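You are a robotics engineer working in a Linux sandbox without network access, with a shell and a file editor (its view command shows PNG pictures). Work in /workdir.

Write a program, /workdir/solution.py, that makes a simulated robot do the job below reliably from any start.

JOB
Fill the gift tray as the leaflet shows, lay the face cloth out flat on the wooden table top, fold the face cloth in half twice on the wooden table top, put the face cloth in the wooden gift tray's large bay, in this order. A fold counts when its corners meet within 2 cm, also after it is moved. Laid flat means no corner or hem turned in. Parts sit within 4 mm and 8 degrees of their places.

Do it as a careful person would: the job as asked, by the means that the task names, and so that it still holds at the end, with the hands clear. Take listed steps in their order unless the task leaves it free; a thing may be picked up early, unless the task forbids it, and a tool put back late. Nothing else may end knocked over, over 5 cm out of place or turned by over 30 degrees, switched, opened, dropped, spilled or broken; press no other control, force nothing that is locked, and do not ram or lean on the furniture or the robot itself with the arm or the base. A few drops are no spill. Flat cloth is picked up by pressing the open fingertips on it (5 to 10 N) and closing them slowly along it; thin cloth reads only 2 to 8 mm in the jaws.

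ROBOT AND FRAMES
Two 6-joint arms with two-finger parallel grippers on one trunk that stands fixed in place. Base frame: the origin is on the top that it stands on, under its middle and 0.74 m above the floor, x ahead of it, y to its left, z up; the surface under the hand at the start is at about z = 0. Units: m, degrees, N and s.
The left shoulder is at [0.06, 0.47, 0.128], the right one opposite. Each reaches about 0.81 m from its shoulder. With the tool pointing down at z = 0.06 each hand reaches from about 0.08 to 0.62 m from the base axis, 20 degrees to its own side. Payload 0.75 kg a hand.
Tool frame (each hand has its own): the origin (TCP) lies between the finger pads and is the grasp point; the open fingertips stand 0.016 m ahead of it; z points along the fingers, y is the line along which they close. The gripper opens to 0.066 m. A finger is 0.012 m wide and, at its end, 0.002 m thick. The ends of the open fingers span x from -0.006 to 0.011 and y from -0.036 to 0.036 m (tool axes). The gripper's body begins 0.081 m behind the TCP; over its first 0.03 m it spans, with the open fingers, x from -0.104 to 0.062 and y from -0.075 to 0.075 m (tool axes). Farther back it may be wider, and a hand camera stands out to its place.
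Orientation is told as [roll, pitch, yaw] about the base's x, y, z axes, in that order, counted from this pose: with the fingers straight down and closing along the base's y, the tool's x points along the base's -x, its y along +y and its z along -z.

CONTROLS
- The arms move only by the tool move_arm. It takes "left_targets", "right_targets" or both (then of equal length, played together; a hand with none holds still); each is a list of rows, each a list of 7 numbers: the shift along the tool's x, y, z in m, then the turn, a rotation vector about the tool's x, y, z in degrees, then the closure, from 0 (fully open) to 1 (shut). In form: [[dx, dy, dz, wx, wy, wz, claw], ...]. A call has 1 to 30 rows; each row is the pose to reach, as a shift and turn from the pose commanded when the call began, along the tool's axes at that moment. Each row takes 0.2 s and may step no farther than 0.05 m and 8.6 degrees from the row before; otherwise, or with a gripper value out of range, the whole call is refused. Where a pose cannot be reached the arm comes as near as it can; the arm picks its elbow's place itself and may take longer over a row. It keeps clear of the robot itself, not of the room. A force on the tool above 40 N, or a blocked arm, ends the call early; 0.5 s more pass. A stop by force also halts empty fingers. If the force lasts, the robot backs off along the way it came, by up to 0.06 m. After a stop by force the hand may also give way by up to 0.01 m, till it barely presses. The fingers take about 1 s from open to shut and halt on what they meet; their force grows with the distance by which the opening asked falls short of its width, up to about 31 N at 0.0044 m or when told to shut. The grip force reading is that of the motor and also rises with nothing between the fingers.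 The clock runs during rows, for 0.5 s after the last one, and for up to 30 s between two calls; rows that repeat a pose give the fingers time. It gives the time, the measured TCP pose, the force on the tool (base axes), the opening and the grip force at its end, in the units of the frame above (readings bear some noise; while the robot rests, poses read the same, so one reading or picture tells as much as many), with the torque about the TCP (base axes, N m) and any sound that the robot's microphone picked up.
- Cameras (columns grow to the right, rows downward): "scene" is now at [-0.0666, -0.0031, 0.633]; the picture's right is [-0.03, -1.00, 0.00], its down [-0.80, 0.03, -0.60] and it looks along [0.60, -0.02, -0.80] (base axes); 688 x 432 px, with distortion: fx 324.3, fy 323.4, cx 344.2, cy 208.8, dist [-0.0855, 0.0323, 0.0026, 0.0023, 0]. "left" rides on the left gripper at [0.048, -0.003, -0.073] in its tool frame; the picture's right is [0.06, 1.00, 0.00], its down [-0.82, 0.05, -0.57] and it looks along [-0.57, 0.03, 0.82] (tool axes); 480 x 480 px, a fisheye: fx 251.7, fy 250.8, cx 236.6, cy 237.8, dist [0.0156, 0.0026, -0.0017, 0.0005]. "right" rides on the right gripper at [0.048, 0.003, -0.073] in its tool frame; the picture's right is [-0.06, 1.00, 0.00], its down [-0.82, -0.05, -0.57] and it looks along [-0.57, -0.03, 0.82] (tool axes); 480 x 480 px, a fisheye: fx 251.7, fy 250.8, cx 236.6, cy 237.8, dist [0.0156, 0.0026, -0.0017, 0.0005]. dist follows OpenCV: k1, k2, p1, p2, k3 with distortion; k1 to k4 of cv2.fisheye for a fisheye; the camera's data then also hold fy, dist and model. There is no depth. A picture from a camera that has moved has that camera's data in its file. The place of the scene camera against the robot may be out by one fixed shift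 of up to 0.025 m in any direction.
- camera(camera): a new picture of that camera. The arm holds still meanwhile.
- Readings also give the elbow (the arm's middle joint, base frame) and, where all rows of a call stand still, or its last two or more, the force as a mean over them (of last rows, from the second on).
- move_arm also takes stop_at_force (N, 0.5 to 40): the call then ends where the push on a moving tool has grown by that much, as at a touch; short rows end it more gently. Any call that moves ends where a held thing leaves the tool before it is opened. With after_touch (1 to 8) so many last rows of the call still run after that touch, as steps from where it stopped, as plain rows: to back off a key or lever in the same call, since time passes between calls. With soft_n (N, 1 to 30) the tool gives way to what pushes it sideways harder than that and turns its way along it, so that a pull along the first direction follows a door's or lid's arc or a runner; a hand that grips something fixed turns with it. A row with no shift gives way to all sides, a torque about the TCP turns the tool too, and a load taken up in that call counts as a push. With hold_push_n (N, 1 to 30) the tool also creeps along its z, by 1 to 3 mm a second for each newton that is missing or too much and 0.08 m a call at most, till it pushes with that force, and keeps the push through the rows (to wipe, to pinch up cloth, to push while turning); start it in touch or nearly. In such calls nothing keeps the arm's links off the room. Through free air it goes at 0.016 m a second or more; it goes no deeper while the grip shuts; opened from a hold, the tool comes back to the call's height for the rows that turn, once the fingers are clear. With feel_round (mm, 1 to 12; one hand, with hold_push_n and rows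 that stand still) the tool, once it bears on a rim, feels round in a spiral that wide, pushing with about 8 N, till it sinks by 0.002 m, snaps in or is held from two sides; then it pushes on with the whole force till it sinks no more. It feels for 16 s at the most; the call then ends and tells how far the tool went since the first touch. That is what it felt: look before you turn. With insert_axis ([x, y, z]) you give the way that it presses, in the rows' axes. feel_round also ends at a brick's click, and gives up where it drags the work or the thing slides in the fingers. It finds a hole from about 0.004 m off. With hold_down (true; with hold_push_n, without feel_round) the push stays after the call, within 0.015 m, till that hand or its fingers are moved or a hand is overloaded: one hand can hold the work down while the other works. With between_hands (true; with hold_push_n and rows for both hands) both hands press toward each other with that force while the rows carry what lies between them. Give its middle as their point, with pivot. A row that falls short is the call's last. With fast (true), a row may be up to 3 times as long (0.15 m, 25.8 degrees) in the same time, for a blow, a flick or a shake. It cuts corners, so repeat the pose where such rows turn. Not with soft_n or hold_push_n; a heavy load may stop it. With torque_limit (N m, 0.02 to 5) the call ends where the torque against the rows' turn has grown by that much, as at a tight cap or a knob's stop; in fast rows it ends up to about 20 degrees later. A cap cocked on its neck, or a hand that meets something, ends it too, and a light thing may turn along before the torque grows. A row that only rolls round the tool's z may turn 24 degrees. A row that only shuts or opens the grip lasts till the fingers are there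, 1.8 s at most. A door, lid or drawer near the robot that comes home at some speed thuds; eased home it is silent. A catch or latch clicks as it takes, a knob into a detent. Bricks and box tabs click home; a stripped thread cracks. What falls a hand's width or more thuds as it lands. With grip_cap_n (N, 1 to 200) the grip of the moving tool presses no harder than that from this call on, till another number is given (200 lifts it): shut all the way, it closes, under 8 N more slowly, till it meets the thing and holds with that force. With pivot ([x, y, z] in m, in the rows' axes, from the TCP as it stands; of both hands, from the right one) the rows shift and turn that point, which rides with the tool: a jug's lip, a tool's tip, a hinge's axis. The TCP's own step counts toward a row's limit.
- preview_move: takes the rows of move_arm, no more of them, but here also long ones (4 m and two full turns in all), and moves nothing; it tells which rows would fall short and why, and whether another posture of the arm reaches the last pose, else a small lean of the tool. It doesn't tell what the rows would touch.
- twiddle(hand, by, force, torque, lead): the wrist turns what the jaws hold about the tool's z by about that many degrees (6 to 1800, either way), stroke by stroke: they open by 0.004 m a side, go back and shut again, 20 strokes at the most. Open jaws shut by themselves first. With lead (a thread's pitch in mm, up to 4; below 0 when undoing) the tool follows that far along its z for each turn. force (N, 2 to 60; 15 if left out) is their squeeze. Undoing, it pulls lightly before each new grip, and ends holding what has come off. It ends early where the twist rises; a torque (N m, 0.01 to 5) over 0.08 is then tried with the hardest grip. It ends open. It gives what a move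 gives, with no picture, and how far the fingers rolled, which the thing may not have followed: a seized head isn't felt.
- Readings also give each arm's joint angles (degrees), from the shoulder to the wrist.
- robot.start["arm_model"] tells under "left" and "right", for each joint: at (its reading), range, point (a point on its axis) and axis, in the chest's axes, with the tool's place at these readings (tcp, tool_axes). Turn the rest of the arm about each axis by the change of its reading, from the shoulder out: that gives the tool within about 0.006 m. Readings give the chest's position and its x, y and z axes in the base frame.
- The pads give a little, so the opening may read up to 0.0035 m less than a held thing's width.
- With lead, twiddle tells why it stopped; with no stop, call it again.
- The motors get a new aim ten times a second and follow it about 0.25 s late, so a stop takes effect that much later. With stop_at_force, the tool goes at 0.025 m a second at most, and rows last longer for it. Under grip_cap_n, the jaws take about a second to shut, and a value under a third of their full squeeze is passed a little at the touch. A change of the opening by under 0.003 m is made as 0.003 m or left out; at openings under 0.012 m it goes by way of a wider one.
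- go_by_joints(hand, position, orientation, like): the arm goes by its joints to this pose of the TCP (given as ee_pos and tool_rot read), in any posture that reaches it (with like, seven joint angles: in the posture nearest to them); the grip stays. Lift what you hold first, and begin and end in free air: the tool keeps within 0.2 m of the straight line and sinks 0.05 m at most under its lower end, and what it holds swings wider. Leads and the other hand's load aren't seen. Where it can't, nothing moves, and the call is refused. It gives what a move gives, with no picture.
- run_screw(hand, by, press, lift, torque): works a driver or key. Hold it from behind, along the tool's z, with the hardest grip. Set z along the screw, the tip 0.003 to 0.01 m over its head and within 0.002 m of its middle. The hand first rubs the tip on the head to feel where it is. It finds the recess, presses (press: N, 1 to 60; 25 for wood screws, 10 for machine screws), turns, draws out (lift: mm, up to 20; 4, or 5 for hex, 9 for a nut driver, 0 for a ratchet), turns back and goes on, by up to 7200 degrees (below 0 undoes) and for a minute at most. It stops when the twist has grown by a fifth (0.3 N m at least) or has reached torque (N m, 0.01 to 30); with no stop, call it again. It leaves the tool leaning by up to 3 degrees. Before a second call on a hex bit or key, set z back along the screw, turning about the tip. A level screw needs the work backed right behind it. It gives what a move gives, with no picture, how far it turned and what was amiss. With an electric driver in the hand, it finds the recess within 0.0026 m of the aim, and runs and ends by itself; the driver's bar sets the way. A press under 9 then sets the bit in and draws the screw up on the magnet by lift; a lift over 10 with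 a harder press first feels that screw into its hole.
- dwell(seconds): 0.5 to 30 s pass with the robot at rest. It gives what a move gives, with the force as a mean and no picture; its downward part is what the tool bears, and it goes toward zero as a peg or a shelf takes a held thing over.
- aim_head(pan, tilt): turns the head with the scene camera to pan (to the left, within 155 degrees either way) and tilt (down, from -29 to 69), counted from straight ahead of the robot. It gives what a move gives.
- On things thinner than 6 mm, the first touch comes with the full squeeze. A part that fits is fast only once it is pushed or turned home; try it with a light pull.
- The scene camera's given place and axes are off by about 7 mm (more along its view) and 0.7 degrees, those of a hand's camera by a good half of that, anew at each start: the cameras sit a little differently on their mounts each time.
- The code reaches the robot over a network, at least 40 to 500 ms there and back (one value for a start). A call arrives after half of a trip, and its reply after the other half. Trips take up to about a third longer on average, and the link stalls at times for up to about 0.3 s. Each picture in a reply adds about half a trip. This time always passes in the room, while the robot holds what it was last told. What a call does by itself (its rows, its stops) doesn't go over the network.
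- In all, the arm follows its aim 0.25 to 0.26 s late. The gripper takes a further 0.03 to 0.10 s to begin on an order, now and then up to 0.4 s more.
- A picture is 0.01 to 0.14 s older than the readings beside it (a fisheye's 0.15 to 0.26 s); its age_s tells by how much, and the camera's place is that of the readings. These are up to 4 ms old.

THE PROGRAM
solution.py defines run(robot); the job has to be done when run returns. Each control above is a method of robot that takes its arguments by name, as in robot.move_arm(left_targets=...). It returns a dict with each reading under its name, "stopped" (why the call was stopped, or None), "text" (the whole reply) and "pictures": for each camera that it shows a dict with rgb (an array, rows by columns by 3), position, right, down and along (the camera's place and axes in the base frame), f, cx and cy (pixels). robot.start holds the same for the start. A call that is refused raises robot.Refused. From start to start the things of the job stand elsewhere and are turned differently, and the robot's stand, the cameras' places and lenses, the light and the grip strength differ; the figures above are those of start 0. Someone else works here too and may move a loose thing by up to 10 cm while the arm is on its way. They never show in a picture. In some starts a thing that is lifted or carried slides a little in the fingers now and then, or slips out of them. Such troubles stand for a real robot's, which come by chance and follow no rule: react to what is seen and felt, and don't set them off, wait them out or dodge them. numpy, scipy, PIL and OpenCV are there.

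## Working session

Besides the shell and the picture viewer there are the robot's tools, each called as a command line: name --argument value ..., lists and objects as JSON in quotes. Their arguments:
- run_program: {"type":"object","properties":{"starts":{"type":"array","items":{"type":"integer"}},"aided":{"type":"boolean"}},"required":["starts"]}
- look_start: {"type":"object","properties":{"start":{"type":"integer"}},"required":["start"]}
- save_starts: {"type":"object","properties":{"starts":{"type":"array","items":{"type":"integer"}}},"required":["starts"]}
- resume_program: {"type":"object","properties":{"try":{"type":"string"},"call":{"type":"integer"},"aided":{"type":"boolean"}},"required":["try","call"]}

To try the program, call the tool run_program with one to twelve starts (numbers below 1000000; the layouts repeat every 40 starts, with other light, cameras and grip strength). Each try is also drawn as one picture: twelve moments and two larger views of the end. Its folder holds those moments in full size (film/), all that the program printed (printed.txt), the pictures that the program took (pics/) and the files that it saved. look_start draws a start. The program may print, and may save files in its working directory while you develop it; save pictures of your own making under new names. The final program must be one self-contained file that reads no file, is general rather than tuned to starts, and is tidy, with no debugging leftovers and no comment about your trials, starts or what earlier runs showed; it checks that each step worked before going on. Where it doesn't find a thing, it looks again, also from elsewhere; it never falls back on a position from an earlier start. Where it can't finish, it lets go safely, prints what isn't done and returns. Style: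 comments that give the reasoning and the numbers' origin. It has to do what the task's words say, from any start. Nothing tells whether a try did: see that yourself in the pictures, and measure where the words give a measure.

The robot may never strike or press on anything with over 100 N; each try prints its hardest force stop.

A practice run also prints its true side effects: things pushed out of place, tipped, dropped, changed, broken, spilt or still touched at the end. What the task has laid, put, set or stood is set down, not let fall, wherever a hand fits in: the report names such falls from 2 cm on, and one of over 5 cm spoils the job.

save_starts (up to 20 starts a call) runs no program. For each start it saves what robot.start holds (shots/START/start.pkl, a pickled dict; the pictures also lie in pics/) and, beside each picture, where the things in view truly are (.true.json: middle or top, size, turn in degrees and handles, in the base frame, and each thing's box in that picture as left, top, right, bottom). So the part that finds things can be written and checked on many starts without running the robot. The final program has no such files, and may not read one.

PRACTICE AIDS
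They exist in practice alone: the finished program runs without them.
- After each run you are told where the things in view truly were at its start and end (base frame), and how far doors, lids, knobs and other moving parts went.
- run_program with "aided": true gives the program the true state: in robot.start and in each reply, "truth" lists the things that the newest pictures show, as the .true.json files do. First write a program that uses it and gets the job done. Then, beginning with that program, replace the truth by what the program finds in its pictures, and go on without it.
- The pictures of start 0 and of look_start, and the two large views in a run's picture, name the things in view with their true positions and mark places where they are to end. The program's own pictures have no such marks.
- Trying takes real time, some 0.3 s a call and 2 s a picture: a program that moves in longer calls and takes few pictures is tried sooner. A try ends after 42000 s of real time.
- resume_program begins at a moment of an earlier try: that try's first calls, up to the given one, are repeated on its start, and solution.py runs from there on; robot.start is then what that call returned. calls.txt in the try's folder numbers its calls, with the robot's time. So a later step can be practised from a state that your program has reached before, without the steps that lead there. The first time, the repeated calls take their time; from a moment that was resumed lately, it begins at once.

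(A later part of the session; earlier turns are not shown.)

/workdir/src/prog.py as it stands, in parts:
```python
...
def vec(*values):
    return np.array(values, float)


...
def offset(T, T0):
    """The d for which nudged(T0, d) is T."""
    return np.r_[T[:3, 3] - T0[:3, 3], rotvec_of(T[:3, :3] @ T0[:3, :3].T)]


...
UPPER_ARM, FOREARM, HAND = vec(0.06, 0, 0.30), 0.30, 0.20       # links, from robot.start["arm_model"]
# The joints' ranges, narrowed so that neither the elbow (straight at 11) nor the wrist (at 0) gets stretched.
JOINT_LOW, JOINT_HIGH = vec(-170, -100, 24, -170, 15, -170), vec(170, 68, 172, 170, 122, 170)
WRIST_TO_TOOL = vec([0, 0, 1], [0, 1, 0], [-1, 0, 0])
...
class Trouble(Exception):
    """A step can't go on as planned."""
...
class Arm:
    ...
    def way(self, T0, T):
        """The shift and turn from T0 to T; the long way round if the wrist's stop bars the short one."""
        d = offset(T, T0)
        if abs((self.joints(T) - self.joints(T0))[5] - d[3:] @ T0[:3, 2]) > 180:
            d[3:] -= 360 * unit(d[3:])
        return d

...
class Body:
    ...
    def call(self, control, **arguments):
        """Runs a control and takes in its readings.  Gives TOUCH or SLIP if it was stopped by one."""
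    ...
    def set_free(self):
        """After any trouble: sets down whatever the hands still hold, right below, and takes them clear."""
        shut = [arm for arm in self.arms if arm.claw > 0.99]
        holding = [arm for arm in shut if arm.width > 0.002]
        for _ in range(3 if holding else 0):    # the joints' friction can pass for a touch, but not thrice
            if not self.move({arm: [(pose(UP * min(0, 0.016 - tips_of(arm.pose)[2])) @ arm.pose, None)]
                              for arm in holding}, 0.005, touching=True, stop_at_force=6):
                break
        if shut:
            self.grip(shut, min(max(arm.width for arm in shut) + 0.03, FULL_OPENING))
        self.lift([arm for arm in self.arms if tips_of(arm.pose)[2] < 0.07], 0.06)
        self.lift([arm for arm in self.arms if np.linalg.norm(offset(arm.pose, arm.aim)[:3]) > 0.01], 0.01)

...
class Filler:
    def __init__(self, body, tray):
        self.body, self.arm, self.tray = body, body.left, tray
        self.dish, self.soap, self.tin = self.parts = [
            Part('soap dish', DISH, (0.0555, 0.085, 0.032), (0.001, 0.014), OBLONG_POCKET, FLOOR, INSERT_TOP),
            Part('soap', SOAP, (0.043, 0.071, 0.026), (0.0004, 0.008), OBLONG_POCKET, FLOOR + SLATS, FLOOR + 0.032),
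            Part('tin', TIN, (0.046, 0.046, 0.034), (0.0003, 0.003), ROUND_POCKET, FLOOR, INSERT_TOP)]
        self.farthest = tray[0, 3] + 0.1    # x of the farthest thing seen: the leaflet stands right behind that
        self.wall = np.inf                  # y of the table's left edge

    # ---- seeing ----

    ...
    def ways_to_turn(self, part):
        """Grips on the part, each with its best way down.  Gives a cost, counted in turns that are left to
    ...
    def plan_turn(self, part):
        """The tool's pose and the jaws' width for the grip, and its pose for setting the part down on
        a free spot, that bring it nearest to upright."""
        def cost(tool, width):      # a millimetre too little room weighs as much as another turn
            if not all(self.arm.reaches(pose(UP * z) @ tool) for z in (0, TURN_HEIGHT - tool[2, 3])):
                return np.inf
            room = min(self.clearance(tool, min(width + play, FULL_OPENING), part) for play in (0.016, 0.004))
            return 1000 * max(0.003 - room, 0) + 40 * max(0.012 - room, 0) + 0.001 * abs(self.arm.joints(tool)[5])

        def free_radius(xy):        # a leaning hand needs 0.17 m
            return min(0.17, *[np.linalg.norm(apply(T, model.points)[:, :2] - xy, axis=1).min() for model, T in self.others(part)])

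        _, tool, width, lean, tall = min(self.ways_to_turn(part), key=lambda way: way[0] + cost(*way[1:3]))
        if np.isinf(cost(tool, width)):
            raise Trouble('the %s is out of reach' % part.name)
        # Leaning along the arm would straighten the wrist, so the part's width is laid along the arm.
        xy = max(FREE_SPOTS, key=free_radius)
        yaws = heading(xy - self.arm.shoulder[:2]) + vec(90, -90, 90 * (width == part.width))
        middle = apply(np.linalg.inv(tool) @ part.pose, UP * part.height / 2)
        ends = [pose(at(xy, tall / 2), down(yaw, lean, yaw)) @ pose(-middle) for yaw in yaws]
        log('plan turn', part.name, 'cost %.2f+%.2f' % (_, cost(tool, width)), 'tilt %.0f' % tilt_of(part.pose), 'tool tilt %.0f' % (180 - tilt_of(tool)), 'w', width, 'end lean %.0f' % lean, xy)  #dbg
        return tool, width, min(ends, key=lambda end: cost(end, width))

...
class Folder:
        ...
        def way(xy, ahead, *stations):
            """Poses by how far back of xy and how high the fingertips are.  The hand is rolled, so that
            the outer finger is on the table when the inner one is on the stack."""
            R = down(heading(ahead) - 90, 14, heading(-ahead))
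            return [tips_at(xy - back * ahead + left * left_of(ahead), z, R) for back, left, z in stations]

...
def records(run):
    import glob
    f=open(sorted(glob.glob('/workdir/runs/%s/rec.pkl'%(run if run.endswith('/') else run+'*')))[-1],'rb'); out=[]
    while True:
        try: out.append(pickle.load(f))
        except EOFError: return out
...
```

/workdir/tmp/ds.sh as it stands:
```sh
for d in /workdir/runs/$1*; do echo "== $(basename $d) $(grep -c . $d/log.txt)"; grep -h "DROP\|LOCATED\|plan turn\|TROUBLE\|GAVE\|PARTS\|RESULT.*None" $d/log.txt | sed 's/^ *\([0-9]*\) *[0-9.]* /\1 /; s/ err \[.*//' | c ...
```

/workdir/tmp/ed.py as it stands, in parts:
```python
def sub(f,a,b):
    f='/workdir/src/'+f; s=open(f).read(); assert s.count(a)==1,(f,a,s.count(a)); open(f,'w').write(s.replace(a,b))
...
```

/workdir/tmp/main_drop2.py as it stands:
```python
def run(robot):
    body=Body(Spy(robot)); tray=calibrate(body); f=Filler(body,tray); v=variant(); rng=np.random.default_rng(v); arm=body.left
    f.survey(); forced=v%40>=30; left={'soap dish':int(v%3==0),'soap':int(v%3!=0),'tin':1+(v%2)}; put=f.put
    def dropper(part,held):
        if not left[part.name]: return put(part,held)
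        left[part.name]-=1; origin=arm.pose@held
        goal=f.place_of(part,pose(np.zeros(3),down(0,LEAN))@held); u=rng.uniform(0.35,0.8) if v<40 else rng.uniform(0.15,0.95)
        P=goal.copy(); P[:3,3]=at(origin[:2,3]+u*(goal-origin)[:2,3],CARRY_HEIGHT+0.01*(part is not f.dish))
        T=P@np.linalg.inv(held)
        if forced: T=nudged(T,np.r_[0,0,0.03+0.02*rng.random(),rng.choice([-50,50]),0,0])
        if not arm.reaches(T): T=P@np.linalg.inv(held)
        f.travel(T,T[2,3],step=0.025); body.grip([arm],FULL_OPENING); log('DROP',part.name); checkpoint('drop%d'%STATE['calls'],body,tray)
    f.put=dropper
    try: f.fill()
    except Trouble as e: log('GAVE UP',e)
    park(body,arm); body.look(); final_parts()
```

```bash
cd /workdir; sh tmp/ds.sh 088_start55; sh tmp/ds.sh 088_start58;  grep -B7 -A3 -m2 "TROUBLE" runs/088_start55/log.txt | cut -c1-190
```

```text
== 088_start55 395
123 DROP soap
135 LOCATED soap 0.71 4 [355.6 360.6 53.2] tilt 1 /0
177 DROP tin
189 LOCATED tin 0.71 4 [239.3 348.3 20.6] tilt 177 /180
189 plan turn tin cost 2.79+0.31 tilt 177 tool tilt 40 w 0.046 end lean 48 [0.26 0.03]
191 TROUBLE an arm is held up
204 LOCATED tin 0.70 4 [239.1 348.2 21.2] tilt 176 /180
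204 plan turn tin cost 2.81+0.32 tilt 176 tool tilt 40 w 0.046 end lean 47 [0.26 0.03]
206 TROUBLE an arm is held up
219 LOCATED tin 0.72 4 [239.2 347.6 20.2] tilt 173 /180
219 plan turn tin cost 2.82+0.35 tilt 173 tool tilt 40 w 0.046 end lean 44 [0.26 0.03]
221 TROUBLE an arm is held up
234 LOCATED tin 0.70 4 [239.3 348.2 20.3] tilt 174 /180
234 plan turn tin cost 2.75+0.35 tilt 174 tool tilt 40 w 0.046 end lean 44 [0.26 0.03]
236 TROUBLE an arm is held up
249 LOCATED tin 0.71 4 [238.9 347.9 20.0] tilt 174 /180
249 plan turn tin cost 2.78+0.39 tilt 174 tool tilt 40 w 0.046 end lean 44 [0.26 0.03]
251 TROUBLE an arm is held up
264 LOCATED tin 0.70 4 [239.9 347.3 20.5] tilt 175 /180
264 plan turn tin cost 2.82+0.37 tilt 175 tool tilt 40 w 0.046 end lean 47 [0.26 0.03]
266 TROUBLE an arm is held up
279 LOCATED tin 0.71 4 [239.1 347.8 20.5] tilt 174 /180
279 plan turn tin cost 2.79+0.36 tilt 174 tool tilt 40 w 0.046 end lean 44 [0.26 0.03]
281 TROUBLE an arm is held up
294 LOCATED tin 0.69 4 [237.7 347.9 22.0] tilt 174 /180
294 plan turn tin cost 2.80+0.31 tilt 174 tool tilt 40 w 0.046 end lean 45 [0.26 0.03]
296 TROUBLE an arm is held up
309 LOCATED tin 0.71 4 [238.4 348.8 21.1] tilt 172 /180
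309 plan turn tin cost 2.77+0.31 tilt 172 tool tilt 40 w 0.046 end lean 42 [0.26 0.03]
311 TROUBLE an arm is held up
324 LOCATED tin 0.71 4 [237.8 347.8 22.2] tilt 173 /180
324 plan turn tin cost 2.78+0.35 tilt 173 tool tilt 40 w 0.046 end lean 44 [0.26 0.03]
326 TROUBLE an arm is held up
339 LOCATED tin 0.72 4 [239.0 348.4 20.4] tilt 173 /180
339 plan turn tin cost 2.77+0.40 tilt 173 tool tilt 40 w 0.046 end lean 43 [0.26 0.03]
341 TROUBLE an arm is held up
354 LOCATED tin 0.71 4 [239.3 347.8 20.4] tilt 173 /180
354 plan turn tin cost 2.79+0.41 tilt 173 tool tilt 40 w 0.046 end lean 44 [0.26 0.03]
356 TROUBLE an arm is held up
356 GAVE UP not in its place: the tin
360 PARTS  dish [0.3 -2 22] y0 t0 soap [0.3 -2 45] y0 t0 tin [-0.9 -0.9 23] y-73 t180
== 088_start58 361
101 DROP soap
113 LOCATED soap 0.80 4 [443.5 409.0 38.0] tilt 28 /28
113 plan turn soap cost 0.13+0.00 tilt 28 tool tilt 3 w 0.043 end lean 28 [0.26 0.03]
142 LOCATED soap 0.84 4 [257.0 30.4 16.1] tilt 4 /0
192 DROP tin
204 LOCATED tin 0.78 4 [233.8 336.3 31.6] tilt 176 /180
204 plan turn tin cost 2.83+0.41 tilt 176 tool tilt 40 w 0.046 end lean 49 [0.26 0.03]
206 TROUBLE an arm is held up
219 LOCATED tin 0.77 4 [234.7 337.4 31.3] tilt 179 /180
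219 plan turn tin cost 2.79+0.41 tilt 179 tool tilt 40 w 0.046 end lean 51 [0.26 0.03]
221 TROUBLE an arm is held up
234 LOCATED tin 0.78 4 [234.4 337.5 31.5] tilt 179 /180
234 plan turn tin cost 2.79+0.38 tilt 179 tool tilt 40 w 0.046 end lean 50 [0.26 0.03]
269 LOCATED tin 0.76 4 [261.9 32.6 22.8] tilt 90 /88
269 plan turn tin cost 0.28+0.06 tilt 90 tool tilt 40 w 0.046 end lean 50 [0.26 0.03]
276 TROUBLE the tin could not be turned
293 LOCATED tin 0.59 4 [275.1 45.0 18.3] tilt 2 /0
321 LOCATED tin 0.58 4 [283.2 41.6 18.2] tilt 2 /0
355 PARTS  dish [-1 -1.3 22] y0 t0 soap [-2 -2.3 45] y0 t0 tin [-1 -0 23] y9 t0
189 266.1     print 0.008 facing 0.88 clear 1.00
189 266.1     print 0.003 facing 0.82 clear 1.00
189 266.1     print 0.003 facing 0.80 clear 1.00
189 266.1 LOCATED tin 0.71 4 [239.3 348.3 20.6] tilt 177 /180 err [0.2 -0.4 -2.4]
189 266.1 plan turn tin cost 2.79+0.31 tilt 177 tool tilt 40 w 0.046 end lean 48 [0.26 0.03]
190 276.7    l 30 aim [227.3 328.6 125.0] err [0.8 0.2 1.2](-0.0 -0.2 -0.0) w 0.0619 
191 282.2   STOP out of reach
191 282.2 TROUBLE an arm is held up
192 288.9    l 30 aim [304.8 583.3 233.3] err [2.3 -1.7 -1.5](-0.1 0.2 -0.3) w 0.0619 
193 290.0    l 2 aim [310.0 600.0 240.0] err [1.9 -1.4 -2.2](-0.3 0.3 -0.5) w 0.0619 
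194 290.9    l rejoin aim [310.0 600.0 240.0] err [-0.4 1.5 -1.0](-0.0 0.4 0.5) w 0.0619 
--
204 310.4     print 0.007 facing 0.89 clear 1.00
204 310.4     print 0.002 facing 0.81 clear 1.00
204 310.4     print 0.003 facing 0.79 clear 1.00
204 310.4 LOCATED tin 0.70 4 [239.1 348.2 21.2] tilt 176 /180 err [-0.1 -0.5 -1.8]
204 310.4 plan turn tin cost 2.81+0.32 tilt 176 tool tilt 40 w 0.046 end lean 47 [0.26 0.03]
205 320.8    l 30 aim [227.2 328.1 125.0] err [0.6 0.2 0.8](0.3 -0.3 0.1) w 0.0619 
206 326.3   STOP out of reach
206 326.3 TROUBLE an arm is held up
207 333.0    l 30 aim [302.4 575.9 230.3] err [0.5 -0.7 -0.8](0.0 0.3 -0.1) w 0.0619 
208 334.4    l 3 aim [310.0 600.0 240.0] err [0.6 -0.6 -1.5](-0.1 0.4 0.1) w 0.0619 
209 335.3    l rejoin aim [310.0 600.0 240.0] err [0.4 1.0 -0.5](-0.2 0.2 0.1) w 0.0619 
```

```bash
cd /workdir; python3 - <<'E'
import sys; sys.path.insert(0,'src')
from prog import *
for run,cs in (('088_start55',(190,191,206)),('088_start58',(206,221,236,237))):
    R=records(run)
    for c in cs:
        n,k,r=R[c]; print(run,c,n,len(k.get('left_targets',[])),r['left_ee_pos'],r['left_tool_rot'],r['left_joint angles']); print('   ',[l[:420] for l in r['text'].split('\n') if 'reach' in l])
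E
grep -A14 "^269.*plan turn" runs/088_start58/log.txt | cut -c1-170;  grep -B9 -A1 "TROUBLE" runs/088_start5/log.txt | cut -c1-170; grep -h "plan turn" runs/088*/log.txt | grep -v "tilt 17[2-7] tool tilt 40 w 0.046 end lean 4" | cut -c20-
```

```text
088_start55 190 move_arm 30 [0.235, 0.3239, 0.1257] [3.5, 0.8, -106.5] [41.8, -23.3, 0.0, 133.2, -2.4, 67.3, -63.9]
    []
088_start55 191 move_arm 24 [0.229, 0.3362, 0.0909] [4.0, 42.1, 163.7] [61.6, -44.7, 0.0, 163.5, -46.9, 35.7, -103.4]
    ["left hand out of reach, approached as far as the arm can: row 24 (row 24: the arm would meet the robot's body; short by 0.017 m and 1.0 degrees)"]
088_start55 206 move_arm 25 [0.2309, 0.3391, 0.1052] [5.0, 42.7, 160.3] [54.3, -50.2, 0.0, 162.6, -35.1, 32.9, -123.5]
    ["left hand out of reach, approached as far as the arm can: row 24 (row 24: the arm would meet the robot's body; short by 0.011 m and 0.0 degrees)"]
088_start58 206 move_arm 24 [0.2242, 0.3378, 0.096] [7.3, 39.1, 163.6] [54.6, -48.5, 0.0, 162.4, -31.3, 33.6, -123.2]
    ["left hand out of reach, approached as far as the arm can: row 24 (row 24: the arm would meet the robot's body; short by 0.016 m and 0.0 degrees)"]
088_start58 221 move_arm 23 [0.2241, 0.3374, 0.0831] [4.1, 39.0, 169.2] [65.4, -41.0, 0.0, 162.2, -46.7, 40.3, -95.3]
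    ["left hand out of reach, approached as far as the arm can: row 23 (row 23: the arm would meet the robot's body; short by 0.004 m and 0.0 degrees)"]
088_start58 236 move_arm 16 [0.2233, 0.3307, 0.0779] [2.8, 38.8, -149.9] [75.4, -15.8, 0.0, 147.4, -42.9, 64.8, -50.8]
    []
088_start58 237 move_arm 1 [0.2236, 0.3322, 0.0778] [3.0, 39.3, -150.2] [75.7, -16.0, 0.0, 148.0, -43.7, 64.6, -50.3]
    []
269 499.2 plan turn tin cost 0.28+0.06 tilt 90 tool tilt 40 w 0.046 end lean 50 [0.26 0.03]
270 510.3    l 30 aim [249.6 25.6 125.0] err [1.6 -1.7 -3.6](0.5 -0.1 0.1) w 0.0620 
271 513.5    l 12 aim [254.4 29.6 76.6] err [-1.0 -1.4 1.3](-0.2 0.1 0.3) w 0.0620 
272 514.5    l 1 aim [254.4 29.6 76.6] err [-0.1 -0.1 -1.4](-0.0 -0.0 0.2) w 0.0620 
273 517.5    l 10 aim [254.4 29.6 27.8] err [0.8 0.4 -1.5](-0.1 -0.2 0.2) w 0.0620 
275 519.3    part grasped middle in tool [-0.8 -1.2 -11.8] tilt 88 [-0.005, 0.051]
276 522.2   STOP stopped in row 5 (left hand): the held thing left the tool; the commanded pose is now the measured one
276 522.2    l 24 aim [252.7 28.4 117.9] err [-11.8 -3.6 80.8](35.2 -81.9 -2.8) w 0.0164 slip
276 522.2 TROUBLE the tin could not be turned
277 526.7    l 19 aim [252.7 28.4 50.6] err [1.6 -3.5 21.9](-0.8 -0.8 -0.4) w 0.0000 touch
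278 528.0    l 5 aim [253.0 27.7 45.8] err [-0.1 0.1 21.9](0.1 0.1 -0.1) w 0.0000 touch
279 529.5    l 4 aim [253.0 27.7 45.8] err [1.7 -4.2 22.1](-1.3 -0.7 -0.3) w 0.0000 touch
281 532.0    l rejoin aim [256.6 21.2 108.8] err [0.0 0.3 -7.9](1.0 0.3 -0.2) w 0.0300 
282 538.0    l 26 aim [310.0 600.0 240.0] err [-2.1 0.0 -1.2](0.3 0.5 0.1) w 0.0300 
283 539.0    l rejoin aim [310.0 600.0 240.0] err [0.4 0.5 0.3](-0.3 -0.2 0.0) w 0.0300 
250 412.7 plan turn tin cost 1.09+0.34 tilt 72 tool tilt 20 w 0.046 end lean -2 [0.26 0.03]
251 421.2    l 18 aim [253.3 339.3 92.4] err [1.4 -0.6 -1.0](-0.0 0.0 0.2) w 0.0620 
252 422.2    l 1 aim [253.3 339.3 92.4] err [-0.7 0.5 -2.2](0.4 0.2 -0.2) w 0.0620 
253 423.1    l 1 aim [253.3 339.3 92.4] err [-1.6 0.3 0.3](0.1 0.2 -0.4) w 0.0620 
254 424.1    l 1 aim [253.3 339.3 92.4] err [-0.2 0.6 0.2](-0.2 0.0 0.2) w 0.0620 
255 427.3    l 11 aim [253.3 339.3 38.5] err [1.0 -1.0 0.3](-0.2 -0.3 -0.2) w 0.0620 
257 429.2    part grasped middle in tool [-5.7 1.5 -7.6] tilt 88 [-0.004, 0.062]
258 431.9   STOP stopped in row 5 (left hand): the held thing left the tool; the commanded pose is now the measured one
258 431.9    l 26 aim [251.2 340.7 123.9] err [-11.9 309.3 80.0](-5.7 14.6 -11.2) w 0.0224 slip
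258 431.9 TROUBLE the tin could not be turned
259 436.0    l 19 aim [251.2 340.7 54.9] err [3.4 -2.4 25.8](-0.8 -0.6 0.1) w 0.0000 touch
 soap dish cost 0.11+0.00 tilt 28 tool tilt 20 w 0.0555 end lean -8 [0.26 0.03]
 soap cost 0.28+0.07 tilt 26 tool tilt 12 w 0.043 end lean -24 [0.26 0.03]
 tin cost 1.09+0.34 tilt 72 tool tilt 20 w 0.046 end lean -2 [0.26 0.03]
 tin cost 1.18+1.18 tilt 80 tool tilt 10 w 0.034 end lean -6 [0.26 0.03]
 tin cost 0.27+0.06 tilt 90 tool tilt 40 w 0.046 end lean 50 [0.26 0.03]
 tin cost 0.26+0.01 tilt 64 tool tilt 40 w 0.046 end lean 24 [0.26 0.03]
 soap cost 2.12+0.28 tilt 173 tool tilt 7 w 0.043 end lean -1 [0.26 0.03]
 soap cost 1.35+0.28 tilt 175 tool tilt 40 w 0.043 end lean 49 [0.26 0.03]
 soap cost 0.31+0.06 tilt 90 tool tilt 40 w 0.043 end lean 50 [0.26 0.03]
 tin cost 1.05+0.05 tilt 92 tool tilt 2 w 0.034 end lean -4 [0.26 0.03]
 tin cost 0.30+0.06 tilt 89 tool tilt 40 w 0.046 end lean 49 [0.26 0.03]
 tin cost 1.27+0.25 tilt 180 tool tilt 40 w 0.046 end lean 50 [0.26 0.03]
 tin cost 0.29+0.08 tilt 90 tool tilt 40 w 0.046 end lean 50 [0.26 0.03]
 soap cost 0.13+0.00 tilt 28 tool tilt 3 w 0.043 end lean 28 [0.26 0.03]
 tin cost 2.79+0.41 tilt 179 tool tilt 40 w 0.046 end lean 51 [0.26 0.03]
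 tin cost 2.79+0.38 tilt 179 tool tilt 40 w 0.046 end lean 50 [0.26 0.03]
 tin cost 0.28+0.06 tilt 90 tool tilt 40 w 0.046 end lean 50 [0.26 0.03]
 tin cost 2.79+0.31 tilt 179 tool tilt 40 w 0.046 end lean 50 [0.26 0.03]
 tin cost 0.27+0.06 tilt 89 tool tilt 40 w 0.046 end lean 49 [0.26 0.03]
 soap dish cost 0.12+0.14 tilt 28 tool tilt 20 w 0.0555 end lean -8 [0.26 0.03]
 tin cost 1.28+0.38 tilt 178 tool tilt 50 w 0.046 end lean -42 [0.26 0.03]
 tin cost 0.27+0.06 tilt 89 tool tilt 40 w 0.046 end lean 49 [0.26 0.03]
 soap dish cost 0.14+0.00 tilt 26 tool tilt 20 w 0.0555 end lean -6 [0.26 0.03]
 tin cost 1.04+0.00 tilt 92 tool tilt 2 w 0.034 end lean 0 [0.26 0.03]
 tin cost 0.27+0.06 tilt 90 tool tilt 40 w 0.046 end lean 50 [0.26 0.03]
```

```bash
cd /workdir/tmp; python3 - <<'E'
from ed import *
sub('d_arm.py','''# The joints' ranges, narrowed so that neither the elbow (straight at 11) nor the wrist (at 0) gets stretched.
JOINT_LOW, JOINT_HIGH = vec(-170, -100, 24, -170, 15, -170), vec(170, 68, 172, 170, 122, 170)''','''# The joints' ranges, narrowed so that neither the elbow (straight at 11) nor the wrist (at 0) gets stretched,
# and the forearm doesn't fold onto the shoulder (at about 160).
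JOINT_LOW, JOINT_HIGH = vec(-170, -100, 24, -170, 15, -170), vec(170, 68, 155, 170, 122, 170)''')
sub('d_arm.py','''        shut = [arm for arm in self.arms if arm.claw > 0.99]
''','''        self.call('dwell', seconds=0.5)     # jaws that have just lost their load are still closing
        shut = [arm for arm in self.arms if arm.claw > 0.99]
''')
sub('f_parts.py','''        self.wall = np.inf                  # y of the table's left edge
''','''        self.wall = np.inf                  # y of the table's left edge
        self.grips_tried = []               # on fallen parts
''')
sub('f_parts.py','''        _, tool, width, lean, tall = min(self.ways_to_turn(part), key=lambda way: way[0] + cost(*way[1:3]))
        if np.isinf(cost(tool, width)):
            raise Trouble('the %s is out of reach' % part.name)
''','''        def failures(tool):         # if a part still lies where a like grip was tried, that grip has failed
            return sum(np.linalg.norm(offset(tool, old) / np.repeat((0.01, 25), 3)) < 1 for old in self.grips_tried)

        _, tool, width, lean, tall = min(self.ways_to_turn(part), key=lambda way: way[0] + cost(*way[1:3]) + failures(way[1]))
        if np.isinf(cost(tool, width)):
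            raise Trouble('the %s is out of reach' % part.name)
        self.grips_tried.append(tool)
''')
E
cd ..; python3 - <<'E'
import sys,glob; sys.path.insert(0,'src')
from prog import *
for d in sorted(glob.glob('runs/087*'))[:6]:
    R=records(d[5:]+'/'); 
    for s in ('left','right'):
        q=np.array([r[s+'_joint angles'] for n,k,r in R if s+'_joint angles' in r]); print(s[0],q.min(0).round().astype(int).tolist(),q.max(0).round().astype(int).tolist(),end=' ')
    print()
E
python3 build.py dev tmp/main_drop2.py
```

```text
l [-32, -27, 0, 52, -15, 38, -121] [75, 44, 0, 147, 17, 101, 132] r [-11, -16, 0, 34, -2, 33, -67] [75, 51, 0, 138, 13, 108, 121] 
l [-28, -34, 0, 51, -20, 33, -119] [76, 46, 0, 136, 13, 103, 131] r [-11, -17, 0, 37, -2, 33, -66] [75, 50, 0, 139, 12, 103, 87] 
l [-30, -26, 0, 50, -32, 29, -119] [75, 46, 0, 147, 12, 111, 132] r [-11, -17, 0, 33, -2, 33, -62] [75, 54, 0, 138, 13, 97, 117] 
l [-29, -28, 0, 52, -21, 36, -122] [78, 45, 0, 147, 7, 100, 132] r [-12, -16, 0, 29, -1, 33, -68] [75, 54, 0, 137, 14, 106, 107] 
l [-33, -28, 0, 41, -17, 34, -124] [75, 50, 0, 149, 13, 99, 131] r [-12, -17, 0, 34, -1, 31, -67] [75, 48, 0, 138, 16, 108, 97] 
l [-31, -26, 0, 52, -17, 40, -116] [74, 44, 0, 148, 28, 102, 132] r [-12, -17, 0, 27, -1, 30, -63] [75, 55, 0, 139, 17, 106, 118] 
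```

run_program --starts '[55,61,62,63,64,65,66,67,71,72,75,78]' --aided true

```text
start 55: the program ran to its end; ended at 504 s after 293 calls; force stops 0; side effects: none; picture: runs/089_start55/film.png
truly, at the start (base frame, m): wooden gift tray middle [0.309, 0.446, 0.018], turned -93.0 degrees; slatted soap dish middle [0.486, 0.535, 0.024], turned -90.0 degrees; blossom bath soap middle [0.486, 0.445, 0.021], turned -90.0 degrees; hand balm tin middle [0.491, 0.267, 0.017], turned -52.0 degrees; face cloth middle [0.49, -0.331, 0.007], its own corners [[0.474, -0.381, 0.008], [0.634, -0.483, 0.024], [0.406, -0.3, 0.008], [0.381, -0.162, 0.003]], 62% lying open; wooden table top top [0.346, 0.12, 0.0], turned -90.0 degrees; wooden gift tray's large bay top [0.311, 0.493, 0.006], turned -93.0 degrees; gift board middle [0.486, 0.45, 0.004], turned -90.0 degrees; bath gift leaflet middle [0.636, 0.55, 0.133], turned -90.0 degrees
truly, at the end (base frame, m): wooden gift tray middle [0.308, 0.446, 0.018], turned -93.0 degrees; slatted soap dish middle [0.338, 0.345, 0.022], turned -92.0 degrees; blossom bath soap middle [0.338, 0.344, 0.045], turned -92.0 degrees; hand balm tin middle [0.246, 0.349, 0.023], turned -30.0 degrees; face cloth middle [0.49, -0.331, 0.007], its own corners [[0.474, -0.381, 0.008], [0.634, -0.483, 0.024], [0.406, -0.3, 0.008], [0.381, -0.162, 0.003]], 62% lying open; wooden table top top [0.346, 0.12, 0.0], turned -90.0 degrees; wooden gift tray's large bay top [0.31, 0.493, 0.006], turned -93.0 degrees; microwave door middle [0.346, -0.804, 0.311], turned to 0.0 degrees (shut 0.0, open 100.0); gift board middle [0.486, 0.45, 0.004], turned -90.0 degrees; bath gift leaflet middle [0.636, 0.55, 0.133], turned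 -90.0 degrees; top left sink unit drawer middle [0.375, -0.891, 0.047], slid to 0.0 (shut 0.0, open 0.475)
truly, parts that move: microwave door turns from 0 (shut) to 100 (open) degrees: 0 at the start, 0 to 0 on the way, 0 at the end; top left sink unit drawer slides from 0 (shut) to 475 (open) mm: 0 at the start, 0 to 0 on the way, 0 at the end

start 61: the program ran to its end; ended at 666 s after 356 calls; force stops 0; side effects: none; picture: runs/089_start61/film.png
truly, at the start (base frame, m): wooden gift tray middle [0.312, 0.37, 0.018], turned -91.0 degrees; slatted soap dish middle [0.486, 0.485, 0.024], turned -90.0 degrees; blossom bath soap middle [0.486, 0.395, 0.021], turned -90.0 degrees; hand balm tin middle [0.473, 0.274, 0.025], turned -45.0 degrees; face cloth middle [0.463, -0.382, 0.007], its own corners [[0.467, -0.433, 0.008], [0.652, -0.47, 0.024], [0.374, -0.383, 0.008], [0.3, -0.264, 0.003]], 62% lying open; wooden table top top [0.346, 0.07, 0.0], turned -90.0 degrees; wooden gift tray's large bay top [0.313, 0.417, 0.006], turned -91.0 degrees; gift board middle [0.486, 0.4, 0.004], turned -90.0 degrees; bath gift leaflet middle [0.636, 0.5, 0.133], turned -90.0 degrees
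truly, at the end (base frame, m): wooden gift tray middle [0.314, 0.37, 0.018], turned -91.0 degrees; slatted soap dish middle [0.348, 0.269, 0.022], turned -91.0 degrees; blossom bath soap middle [0.348, 0.269, 0.045], turned 90.0 degrees; hand balm tin middle [0.257, 0.27, 0.023], turned 151.0 degrees; face cloth middle [0.463, -0.382, 0.007], its own corners [[0.467, -0.433, 0.008], [0.652, -0.47, 0.024], [0.374, -0.383, 0.008], [0.3, -0.264, 0.003]], 62% lying open; wooden table top top [0.346, 0.07, 0.0], turned -90.0 degrees; wooden gift tray's large bay top [0.315, 0.417, 0.006], turned -91.0 degrees; microwave door middle [0.346, -0.854, 0.311], turned to 0.0 degrees (shut 0.0, open 100.0); gift board middle [0.486, 0.4, 0.004], turned -90.0 degrees; bath gift leaflet middle [0.636, 0.5, 0.133], turned -90.0 degrees
truly, parts that move: microwave door turns from 0 (shut) to 100 (open) degrees: 0 at the start, 0 to 0 on the way, 0 at the end; microwave turntable turns from 0 (shut) to 90 (open) degrees: 0 at the start, 0 to 0 on the way, 0 at the end

start 62: the program ran to its end; ended at 604 s after 308 calls; force stops 0; side effects: none; picture: runs/089_start62/film.png
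truly, at the start (base frame, m): wooden gift tray middle [0.316, 0.44, 0.018], turned -90.0 degrees; slatted soap dish middle [0.478, 0.541, 0.024], turned 87.0 degrees; blossom bath soap middle [0.486, 0.445, 0.021], turned -90.0 degrees; hand balm tin middle [0.469, 0.3, 0.022], turned -19.0 degrees; face cloth middle [0.453, -0.351, 0.007], its own corners [[0.456, -0.403, 0.008], [0.641, -0.443, 0.024], [0.364, -0.351, 0.008], [0.292, -0.231, 0.003]], 62% lying open; wooden table top top [0.346, 0.12, 0.0], turned -90.0 degrees; wooden gift tray's large bay top [0.316, 0.487, 0.006], turned -90.0 degrees; gift board middle [0.486, 0.45, 0.004], turned -90.0 degrees
truly, at the end (base frame, m): wooden gift tray middle [0.314, 0.441, 0.018], turned -91.0 degrees; slatted soap dish middle [0.349, 0.341, 0.022], turned 89.0 degrees; blossom bath soap middle [0.349, 0.34, 0.045], turned 89.0 degrees; hand balm tin middle [0.257, 0.342, 0.023], turned -52.0 degrees; face cloth middle [0.453, -0.351, 0.007], its own corners [[0.456, -0.403, 0.008], [0.641, -0.443, 0.024], [0.364, -0.351, 0.008], [0.292, -0.231, 0.003]], 62% lying open; wooden table top top [0.346, 0.12, 0.0], turned -90.0 degrees; wooden gift tray's large bay top [0.315, 0.488, 0.006], turned -91.0 degrees; microwave door middle [0.346, -0.804, 0.311], turned to 0.0 degrees (shut 0.0, open 100.0); gift board middle [0.486, 0.45, 0.004], turned -90.0 degrees; bath gift leaflet middle [0.636, 0.55, 0.133], turned -90.0 degrees
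truly, parts that move: microwave door turns from 0 (shut) to 100 (open) degrees: 0 at the start, 0 to 0 on the way, 0 at the end; top left sink unit drawer slides from 0 (shut) to 475 (open) mm: 0 at the start, 0 to 0 on the way, 0 at the end

start 63: the program ran to its end; ended at 453 s after 248 calls; force stops 0; side effects: none; picture: runs/089_start63/film.png
truly, at the start (base frame, m): wooden gift tray middle [0.316, 0.44, 0.018], turned -90.0 degrees; slatted soap dish middle [0.486, 0.535, 0.024], turned -90.0 degrees; blossom bath soap middle [0.486, 0.445, 0.021], turned -90.0 degrees; hand balm tin middle [0.37, 0.23, 0.017], turned 72.0 degrees; face cloth middle [0.362, -0.399, 0.007], its own corners [[0.351, -0.45, 0.008], [0.517, -0.54, 0.024], [0.277, -0.374, 0.008], [0.242, -0.238, 0.003]], 61% lying open; wooden table top top [0.346, 0.12, 0.0], turned -90.0 degrees; wooden gift tray's large bay top [0.316, 0.487, 0.006], turned -90.0 degrees; gift board middle [0.486, 0.45, 0.004], turned -90.0 degrees; bath gift leaflet middle [0.636, 0.55, 0.133], turned -90.0 degrees
truly, at the end (base frame, m): wooden gift tray middle [0.315, 0.441, 0.018], turned -90.0 degrees; slatted soap dish middle [0.351, 0.341, 0.022], turned -90.0 degrees; blossom bath soap middle [0.352, 0.341, 0.045], turned -90.0 degrees; hand balm tin middle [0.258, 0.341, 0.023], turned 117.0 degrees; face cloth middle [0.362, -0.399, 0.007], its own corners [[0.351, -0.45, 0.008], [0.517, -0.54, 0.024], [0.277, -0.374, 0.008], [0.242, -0.238, 0.003]], 61% lying open; wooden table top top [0.346, 0.12, 0.0], turned -90.0 degrees; wooden gift tray's large bay top [0.316, 0.488, 0.006], turned -90.0 degrees; microwave door middle [0.346, -0.804, 0.311],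 turned to 0.0 degrees (shut 0.0, open 100.0); gift board middle [0.486, 0.45, 0.004], turned -90.0 degrees; bath gift leaflet middle [0.636, 0.55, 0.133], turned -90.0 degrees; top left sink unit drawer middle [0.375, -0.891, 0.047], slid to 0.0 (shut 0.0, open 0.475)
truly, parts that move: microwave door turns from 0 (shut) to 100 (open) degrees: 0 at the start, 0 to 0 on the way, 0 at the end; top left sink unit drawer slides from 0 (shut) to 475 (open) mm: 0 at the start, 0 to 0 on the way, 0 at the end

start 64: the program ran to its end; ended at 239 s after 189 calls; force stops 0; side effects: none; picture: runs/089_start64/film.png
truly, at the start (base frame, m): wooden gift tray middle [0.31, 0.444, 0.018], turned -91.0 degrees; slatted soap dish middle [0.486, 0.535, 0.024], turned -90.0 degrees; blossom bath soap middle [0.486, 0.445, 0.021], turned -90.0 degrees; hand balm tin middle [0.487, 0.377, 0.025], turned 139.0 degrees; face cloth middle [0.459, -0.385, 0.007], its own corners [[0.447, -0.435, 0.008], [0.611, -0.529, 0.024], [0.374, -0.358, 0.008], [0.342, -0.222, 0.003]], 62% lying open; wooden table top top [0.346, 0.12, 0.0], turned -90.0 degrees; wooden gift tray's large bay top [0.31, 0.491, 0.006], turned -91.0 degrees; gift board middle [0.486, 0.45, 0.004], turned -90.0 degrees; bath gift leaflet middle [0.648, 0.551, 0.133], turned -91.0 degrees
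truly, at the end (base frame, m): wooden gift tray middle [0.31, 0.444, 0.018], turned -91.0 degrees; slatted soap dish middle [0.345, 0.343, 0.022], turned -90.0 degrees; blossom bath soap middle [0.345, 0.345, 0.045], turned -90.0 degrees; hand balm tin middle [0.252, 0.345, 0.023], turned 156.0 degrees; face cloth middle [0.459, -0.385, 0.007], its own corners [[0.447, -0.435, 0.008], [0.611, -0.529, 0.024], [0.374, -0.358, 0.008], [0.342, -0.222, 0.003]], 62% lying open; wooden table top top [0.346, 0.12, 0.0], turned -90.0 degrees; wooden gift tray's large bay top [0.31, 0.491, 0.006], turned -91.0 degrees; microwave door middle [0.346, -0.804, 0.311], turned to 0.0 degrees (shut 0.0, open 100.0); gift board middle [0.486, 0.45, 0.004], turned -90.0 degrees; bath gift leaflet middle [0.648, 0.551, 0.133], turned -91.0 degrees; top left sink unit drawer middle [0.375, -0.891, 0.047], slid to 0.0 (shut 0.0, open 0.475)
truly, parts that move: microwave door turns from 0 (shut) to 100 (open) degrees: 0 at the start, 0 to 0 on the way, 0 at the end; top left sink unit drawer slides from 0 (shut) to 475 (open) mm: 0 at the start, 0 to 0 on the way, 0 at the end

start 65: the program ran to its end; ended at 576 s after 405 calls; force stops 0; side effects: none; picture: runs/089_start65/film.png
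truly, at the start (base frame, m): wooden gift tray middle [0.316, 0.39, 0.018], turned -90.0 degrees; slatted soap dish middle [0.486, 0.485, 0.024], turned -90.0 degrees; blossom bath soap middle [0.486, 0.395, 0.021], turned -90.0 degrees; hand balm tin middle [0.486, 0.31, 0.025], turned -90.0 degrees; face cloth middle [0.46, -0.435, 0.007], its own corners [[0.451, -0.487, 0.008], [0.621, -0.57, 0.024], [0.374, -0.414, 0.008], [0.333, -0.28, 0.003]], 62% lying open; wooden table top top [0.346, 0.07, 0.0], turned -90.0 degrees; wooden gift tray's large bay top [0.316, 0.437, 0.006], turned -90.0 degrees; gift board middle [0.486, 0.4, 0.004], turned -90.0 degrees; bath gift leaflet middle [0.639, 0.486, 0.133], turned -91.0 degrees
truly, at the end (base frame, m): wooden gift tray middle [0.321, 0.386, 0.018], turned -89.0 degrees; slatted soap dish middle [0.358, 0.287, 0.022], turned -89.0 degrees; blossom bath soap middle [0.357, 0.288, 0.045], turned -89.0 degrees; hand balm tin middle [0.266, 0.285, 0.023], turned 83.0 degrees; face cloth middle [0.46, -0.435, 0.007], its own corners [[0.451, -0.487, 0.008], [0.621, -0.57, 0.024], [0.374, -0.414, 0.008], [0.333, -0.28, 0.003]], 62% lying open; wooden table top top [0.346, 0.07, 0.0], turned -90.0 degrees; wooden gift tray's large bay top [0.32, 0.433, 0.006], turned -89.0 degrees; microwave door middle [0.346, -0.854, 0.311], turned to 0.0 degrees (shut 0.0, open 100.0); gift board middle [0.486, 0.4, 0.004], turned -90.0 degrees; bath gift leaflet middle [0.639, 0.486, 0.133], turned -91.0 degrees
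truly, parts that move: microwave door turns from 0 (shut) to 100 (open) degrees: 0 at the start, 0 to 0 on the way, 0 at the end

start 66: the program ran to its end; ended at 790 s after 430 calls; force stops 1, the hardest at 40 N; side effects: none; picture: runs/089_start66/film.png
truly, at the start (base frame, m): wooden gift tray middle [0.316, 0.34, 0.018], turned -90.0 degrees; slatted soap dish middle [0.486, 0.435, 0.024], turned -90.0 degrees; blossom bath soap middle [0.486, 0.345, 0.021], turned -90.0 degrees; hand balm tin middle [0.434, 0.561, 0.017], turned -109.0 degrees; face cloth middle [0.471, -0.47, 0.007], its own corners [[0.464, -0.521, 0.008], [0.639, -0.595, 0.024], [0.384, -0.453, 0.008], [0.335, -0.322, 0.003]], 62% lying open; wooden table top top [0.346, 0.02, 0.0], turned -90.0 degrees; wooden gift tray's large bay top [0.316, 0.387, 0.006], turned -90.0 degrees; gift board middle [0.486, 0.35, 0.004], turned -90.0 degrees
truly, at the end (base frame, m): wooden gift tray middle [0.316, 0.34, 0.018], turned -90.0 degrees; slatted soap dish middle [0.353, 0.239, 0.022], turned -90.0 degrees; blossom bath soap middle [0.351, 0.239, 0.045], turned -91.0 degrees; hand balm tin middle [0.517, 0.6, 0.017], turned -112.0 degrees; face cloth middle [0.471, -0.47, 0.007], its own corners [[0.464, -0.521, 0.008], [0.639, -0.595, 0.024], [0.384, -0.453, 0.008], [0.335, -0.322, 0.003]], 62% lying open; wooden table top top [0.346, 0.02, 0.0], turned -90.0 degrees; wooden gift tray's large bay top [0.316, 0.387, 0.006], turned -90.0 degrees; gift board middle [0.486, 0.35, 0.004], turned -90.0 degrees; microwave door middle [0.346, -0.904, 0.311], turned to 0.0 degrees (shut 0.0, open 100.0); bath gift leaflet middle [0.648, 0.448, 0.133], turned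 -90.0 degrees
truly, parts that move: microwave door turns from 0 (shut) to 100 (open) degrees: 0 at the start, 0 to 0 on the way, 0 at the end
Trying again, since an arm is held up
Trying again, since an arm is held up
Trying again, since an arm is held up
Trying again, since an arm is held up
Trying again, since an arm is held up
Trying again, since an arm is held up

start 67: the program ran to its end; ended at 617 s after 333 calls; force stops 0; side effects: none; picture: runs/089_start67/film.png
truly, at the start (base frame, m): wooden gift tray middle [0.316, 0.44, 0.018], turned -90.0 degrees; slatted soap dish middle [0.486, 0.535, 0.024], turned -90.0 degrees; blossom bath soap middle [0.475, 0.454, 0.021], turned -163.0 degrees; hand balm tin middle [0.363, 0.171, 0.017], turned -132.0 degrees; face cloth middle [0.496, -0.347, 0.007], its own corners [[0.489, -0.398, 0.008], [0.663, -0.473, 0.024], [0.409, -0.33, 0.008], [0.361, -0.198, 0.003]], 62% lying open; wooden table top top [0.346, 0.12, 0.0], turned -90.0 degrees; wooden gift tray's large bay top [0.316, 0.487, 0.006], turned -90.0 degrees; microwave door middle [0.346, -0.804, 0.311], turned to 0.0 degrees (shut 0.0, open 100.0); gift board middle [0.486, 0.45, 0.004], turned -90.0 degrees; top left sink unit drawer middle [0.375, -0.891, 0.047], slid to 0.0 (shut 0.0, open 0.475)
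truly, at the end (base frame, m): wooden gift tray middle [0.316, 0.438, 0.018], turned -90.0 degrees; slatted soap dish middle [0.352, 0.338, 0.022], turned -89.0 degrees; blossom bath soap middle [0.352, 0.338, 0.045], turned 91.0 degrees; hand balm tin middle [0.26, 0.338, 0.023], turned 134.0 degrees; face cloth middle [0.496, -0.347, 0.007], its own corners [[0.489, -0.398, 0.008], [0.663, -0.473, 0.024], [0.409, -0.33, 0.008], [0.361, -0.198, 0.003]], 62% lying open; wooden table top top [0.346, 0.12, 0.0], turned -90.0 degrees; wooden gift tray's large bay top [0.316, 0.485, 0.006], turned -90.0 degrees; microwave door middle [0.346, -0.804, 0.311], turned to 0.0 degrees (shut 0.0, open 100.0); gift board middle [0.486, 0.45, 0.004], turned -90.0 degrees; bath gift leaflet middle [0.636, 0.556, 0.133], turned -90.0 degrees; top left sink unit drawer middle [0.375, -0.891, 0.047], slid to 0.0 (shut 0.0, open 0.475)
truly, parts that move: microwave door turns from 0 (shut) to 100 (open) degrees: 0 at the start, 0 to 0 on the way, 0 at the end; top left sink unit drawer slides from 0 (shut) to 475 (open) mm: 0 at the start, 0 to 0 on the way, 0 at the end

start 71: the program ran to its end; ended at 870 s after 426 calls; force stops 0; side effects: none; picture: runs/089_start71/film.png
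truly, at the start (base frame, m): wooden gift tray middle [0.31, 0.438, 0.018], turned -91.0 degrees; slatted soap dish middle [0.486, 0.535, 0.024], turned -90.0 degrees; blossom bath soap middle [0.485, 0.409, 0.021], turned 80.0 degrees; hand balm tin middle [0.467, 0.294, 0.021], turned -165.0 degrees; face cloth middle [0.471, -0.375, 0.007], its own corners [[0.458, -0.426, 0.008], [0.622, -0.521, 0.024], [0.387, -0.348, 0.008], [0.355, -0.211, 0.003]], 62% lying open; wooden table top top [0.346, 0.12, 0.0], turned -90.0 degrees; wooden gift tray's large bay top [0.311, 0.485, 0.006], turned -91.0 degrees; gift board middle [0.486, 0.45, 0.004], turned -90.0 degrees; bath gift leaflet middle [0.636, 0.55, 0.133], turned -90.0 degrees
truly, at the end (base frame, m): wooden gift tray middle [0.308, 0.437, 0.018], turned -92.0 degrees; slatted soap dish middle [0.343, 0.337, 0.022], turned -91.0 degrees; blossom bath soap middle [0.342, 0.339, 0.045], turned -91.0 degrees; hand balm tin middle [0.246, -0.063, 0.017], turned 17.0 degrees; face cloth middle [0.471, -0.375, 0.007], its own corners [[0.458, -0.426, 0.008], [0.622, -0.521, 0.024], [0.387, -0.348, 0.008], [0.355, -0.211, 0.003]], 62% lying open; wooden table top top [0.346, 0.12, 0.0], turned -90.0 degrees; wooden gift tray's large bay top [0.31, 0.484, 0.006], turned -92.0 degrees; microwave door middle [0.346, -0.804, 0.311], turned to 0.0 degrees (shut 0.0, open 100.0); gift board middle [0.486, 0.45, 0.004], turned -90.0 degrees; bath gift leaflet middle [0.637, 0.55, 0.133], turned -90.0 degrees; top left sink unit drawer middle [0.375, -0.891, 0.047], slid to 0.0 (shut 0.0, open 0.475)
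truly, parts that move: microwave door turns from 0 (shut) to 100 (open) degrees: 0 at the start, 0 to 0 on the way, 0 at the end; top left sink unit drawer slides from 0 (shut) to 475 (open) mm: 0 at the start, 0 to 0 on the way, 0 at the end
Trying again, since the tin was not found
Trying again, since the tin was not found
Trying again, since the tin was not found
Trying again, since the tin was not found
Trying again, since the tin was not found
Trying again, since the tin was not found
Trying again, since the tin was not found
Trying again, since the tin was not found

start 72: the program ran to its end; ended at 285 s after 190 calls; force stops 0; side effects: none; picture: runs/089_start72/film.png
truly, at the start (base frame, m): wooden gift tray middle [0.316, 0.44, 0.018], turned -90.0 degrees; slatted soap dish middle [0.486, 0.535, 0.024], turned -90.0 degrees; blossom bath soap middle [0.486, 0.445, 0.021], turned -90.0 degrees; hand balm tin middle [0.37, 0.216, 0.017], turned -141.0 degrees; face cloth middle [0.407, -0.337, 0.007], its own corners [[0.389, -0.385, 0.008], [0.541, -0.497, 0.024], [0.326, -0.3, 0.008], [0.309, -0.161, 0.003]], 62% lying open; wooden table top top [0.346, 0.12, 0.0], turned -90.0 degrees; wooden gift tray's large bay top [0.316, 0.487, 0.006], turned -90.0 degrees; gift board middle [0.486, 0.45, 0.004], turned -90.0 degrees
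truly, at the end (base frame, m): wooden gift tray middle [0.315, 0.44, 0.018], turned -90.0 degrees; slatted soap dish middle [0.35, 0.341, 0.022], turned -90.0 degrees; blossom bath soap middle [0.35, 0.34, 0.045], turned -90.0 degrees; hand balm tin middle [0.26, 0.34, 0.023], turned -123.0 degrees; face cloth middle [0.407, -0.337, 0.007], its own corners [[0.389, -0.385, 0.008], [0.541, -0.497, 0.024], [0.326, -0.3, 0.008], [0.309, -0.161, 0.003]], 62% lying open; wooden table top top [0.346, 0.12, 0.0], turned -90.0 degrees; wooden gift tray's large bay top [0.316, 0.487, 0.006], turned -90.0 degrees; microwave door middle [0.346, -0.804, 0.311], turned to 0.0 degrees (shut 0.0, open 100.0); gift board middle [0.486, 0.45, 0.004], turned -90.0 degrees; bath gift leaflet middle [0.636, 0.55, 0.133], turned -90.0 degrees; top left sink unit drawer middle [0.375, -0.891, 0.047], slid to 0.0 (shut 0.0, open 0.475)
truly, parts that move: microwave door turns from 0 (shut) to 100 (open) degrees: 0 at the start, 0 to 0 on the way, 0 at the end; top left sink unit drawer slides from 0 (shut) to 475 (open) mm: 0 at the start, 0 to 0 on the way, 0 at the end

start 75: the program ran to its end; ended at 701 s after 297 calls; force stops 0; side effects: none; picture: runs/089_start75/film.png
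truly, at the start (base frame, m): wooden gift tray middle [0.311, 0.374, 0.018], turned 92.0 degrees; slatted soap dish middle [0.486, 0.535, 0.024], turned -90.0 degrees; blossom bath soap middle [0.486, 0.445, 0.021], turned -90.0 degrees; hand balm tin middle [0.475, 0.38, 0.025], turned 170.0 degrees; face cloth middle [0.414, -0.384, 0.007], its own corners [[0.399, -0.434, 0.008], [0.559, -0.535, 0.024], [0.33, -0.354, 0.008], [0.304, -0.216, 0.003]], 62% lying open; wooden table top top [0.346, 0.12, 0.0], turned -90.0 degrees; wooden gift tray's large bay top [0.313, 0.327, 0.006], turned 92.0 degrees; gift board middle [0.486, 0.45, 0.004], turned -90.0 degrees; bath gift leaflet middle [0.649, 0.556, 0.133], turned -89.0 degrees
truly, at the end (base frame, m): 
truly, parts that move: microwave door turns from 0 (shut) to 100 (open) degrees: 0 at the start, 0 to 0 on the way, 0 at the end; top left sink unit drawer slides from 0 (shut) to 475 (open) mm: 0 at the start, 0 to 0 on the way, 0 at the end

start 78: the program ran to its end; ended at 561 s after 285 calls; force stops 0; side effects: none; picture: runs/089_start78/film.png
truly, at the start (base frame, m): wooden gift tray middle [0.316, 0.44, 0.018], turned -90.0 degrees; slatted soap dish middle [0.486, 0.535, 0.024], turned -90.0 degrees; blossom bath soap middle [0.486, 0.445, 0.021], turned -90.0 degrees; hand balm tin middle [0.476, 0.376, 0.025], turned 140.0 degrees; face cloth middle [0.479, -0.377, 0.007], its own corners [[0.459, -0.425, 0.008], [0.608, -0.541, 0.024], [0.399, -0.338, 0.008], [0.386, -0.198, 0.003]], 62% lying open; wooden table top top [0.346, 0.12, 0.0], turned -90.0 degrees; wooden gift tray's large bay top [0.316, 0.487, 0.006], turned -90.0 degrees; microwave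 door middle [0.346, -0.804, 0.311], turned to 0.0 degrees (shut 0.0, open 100.0); gift board middle [0.486, 0.45, 0.004], turned -90.0 degrees
truly, at the end (base frame, m): wooden gift tray middle [0.316, 0.44, 0.018], turned -90.0 degrees; slatted soap dish middle [0.352, 0.507, 0.022], turned 150.0 degrees; blossom bath soap middle [0.486, 0.445, 0.021], turned -90.0 degrees; hand balm tin middle [0.476, 0.376, 0.025], turned 140.0 degrees; face cloth middle [0.479, -0.377, 0.007], its own corners [[0.459, -0.425, 0.008], [0.608, -0.541, 0.024], [0.399, -0.338, 0.008], [0.386, -0.198, 0.003]], 62% lying open; wooden table top top [0.346, 0.12, 0.0], turned -90.0 degrees; wooden gift tray's large bay top [0.316, 0.487, 0.006], turned -90.0 degrees; microwave door middle [0.346, -0.804, 0.311], turned to 0.0 degrees (shut 0.0, open 100.0); gift board middle [0.486, 0.45, 0.004], turned -90.0 degrees; bath gift leaflet middle [0.636, 0.55, 0.133], turned -90.0 degrees
truly, parts that move: microwave door turns from 0 (shut) to 100 (open) degrees: 0 at the start, 0 to 0 on the way, 0 at the end; top left sink unit drawer slides from 0 (shut) to 475 (open) mm: 0 at the start, 0 to 0 on the way, 0 at the end
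```

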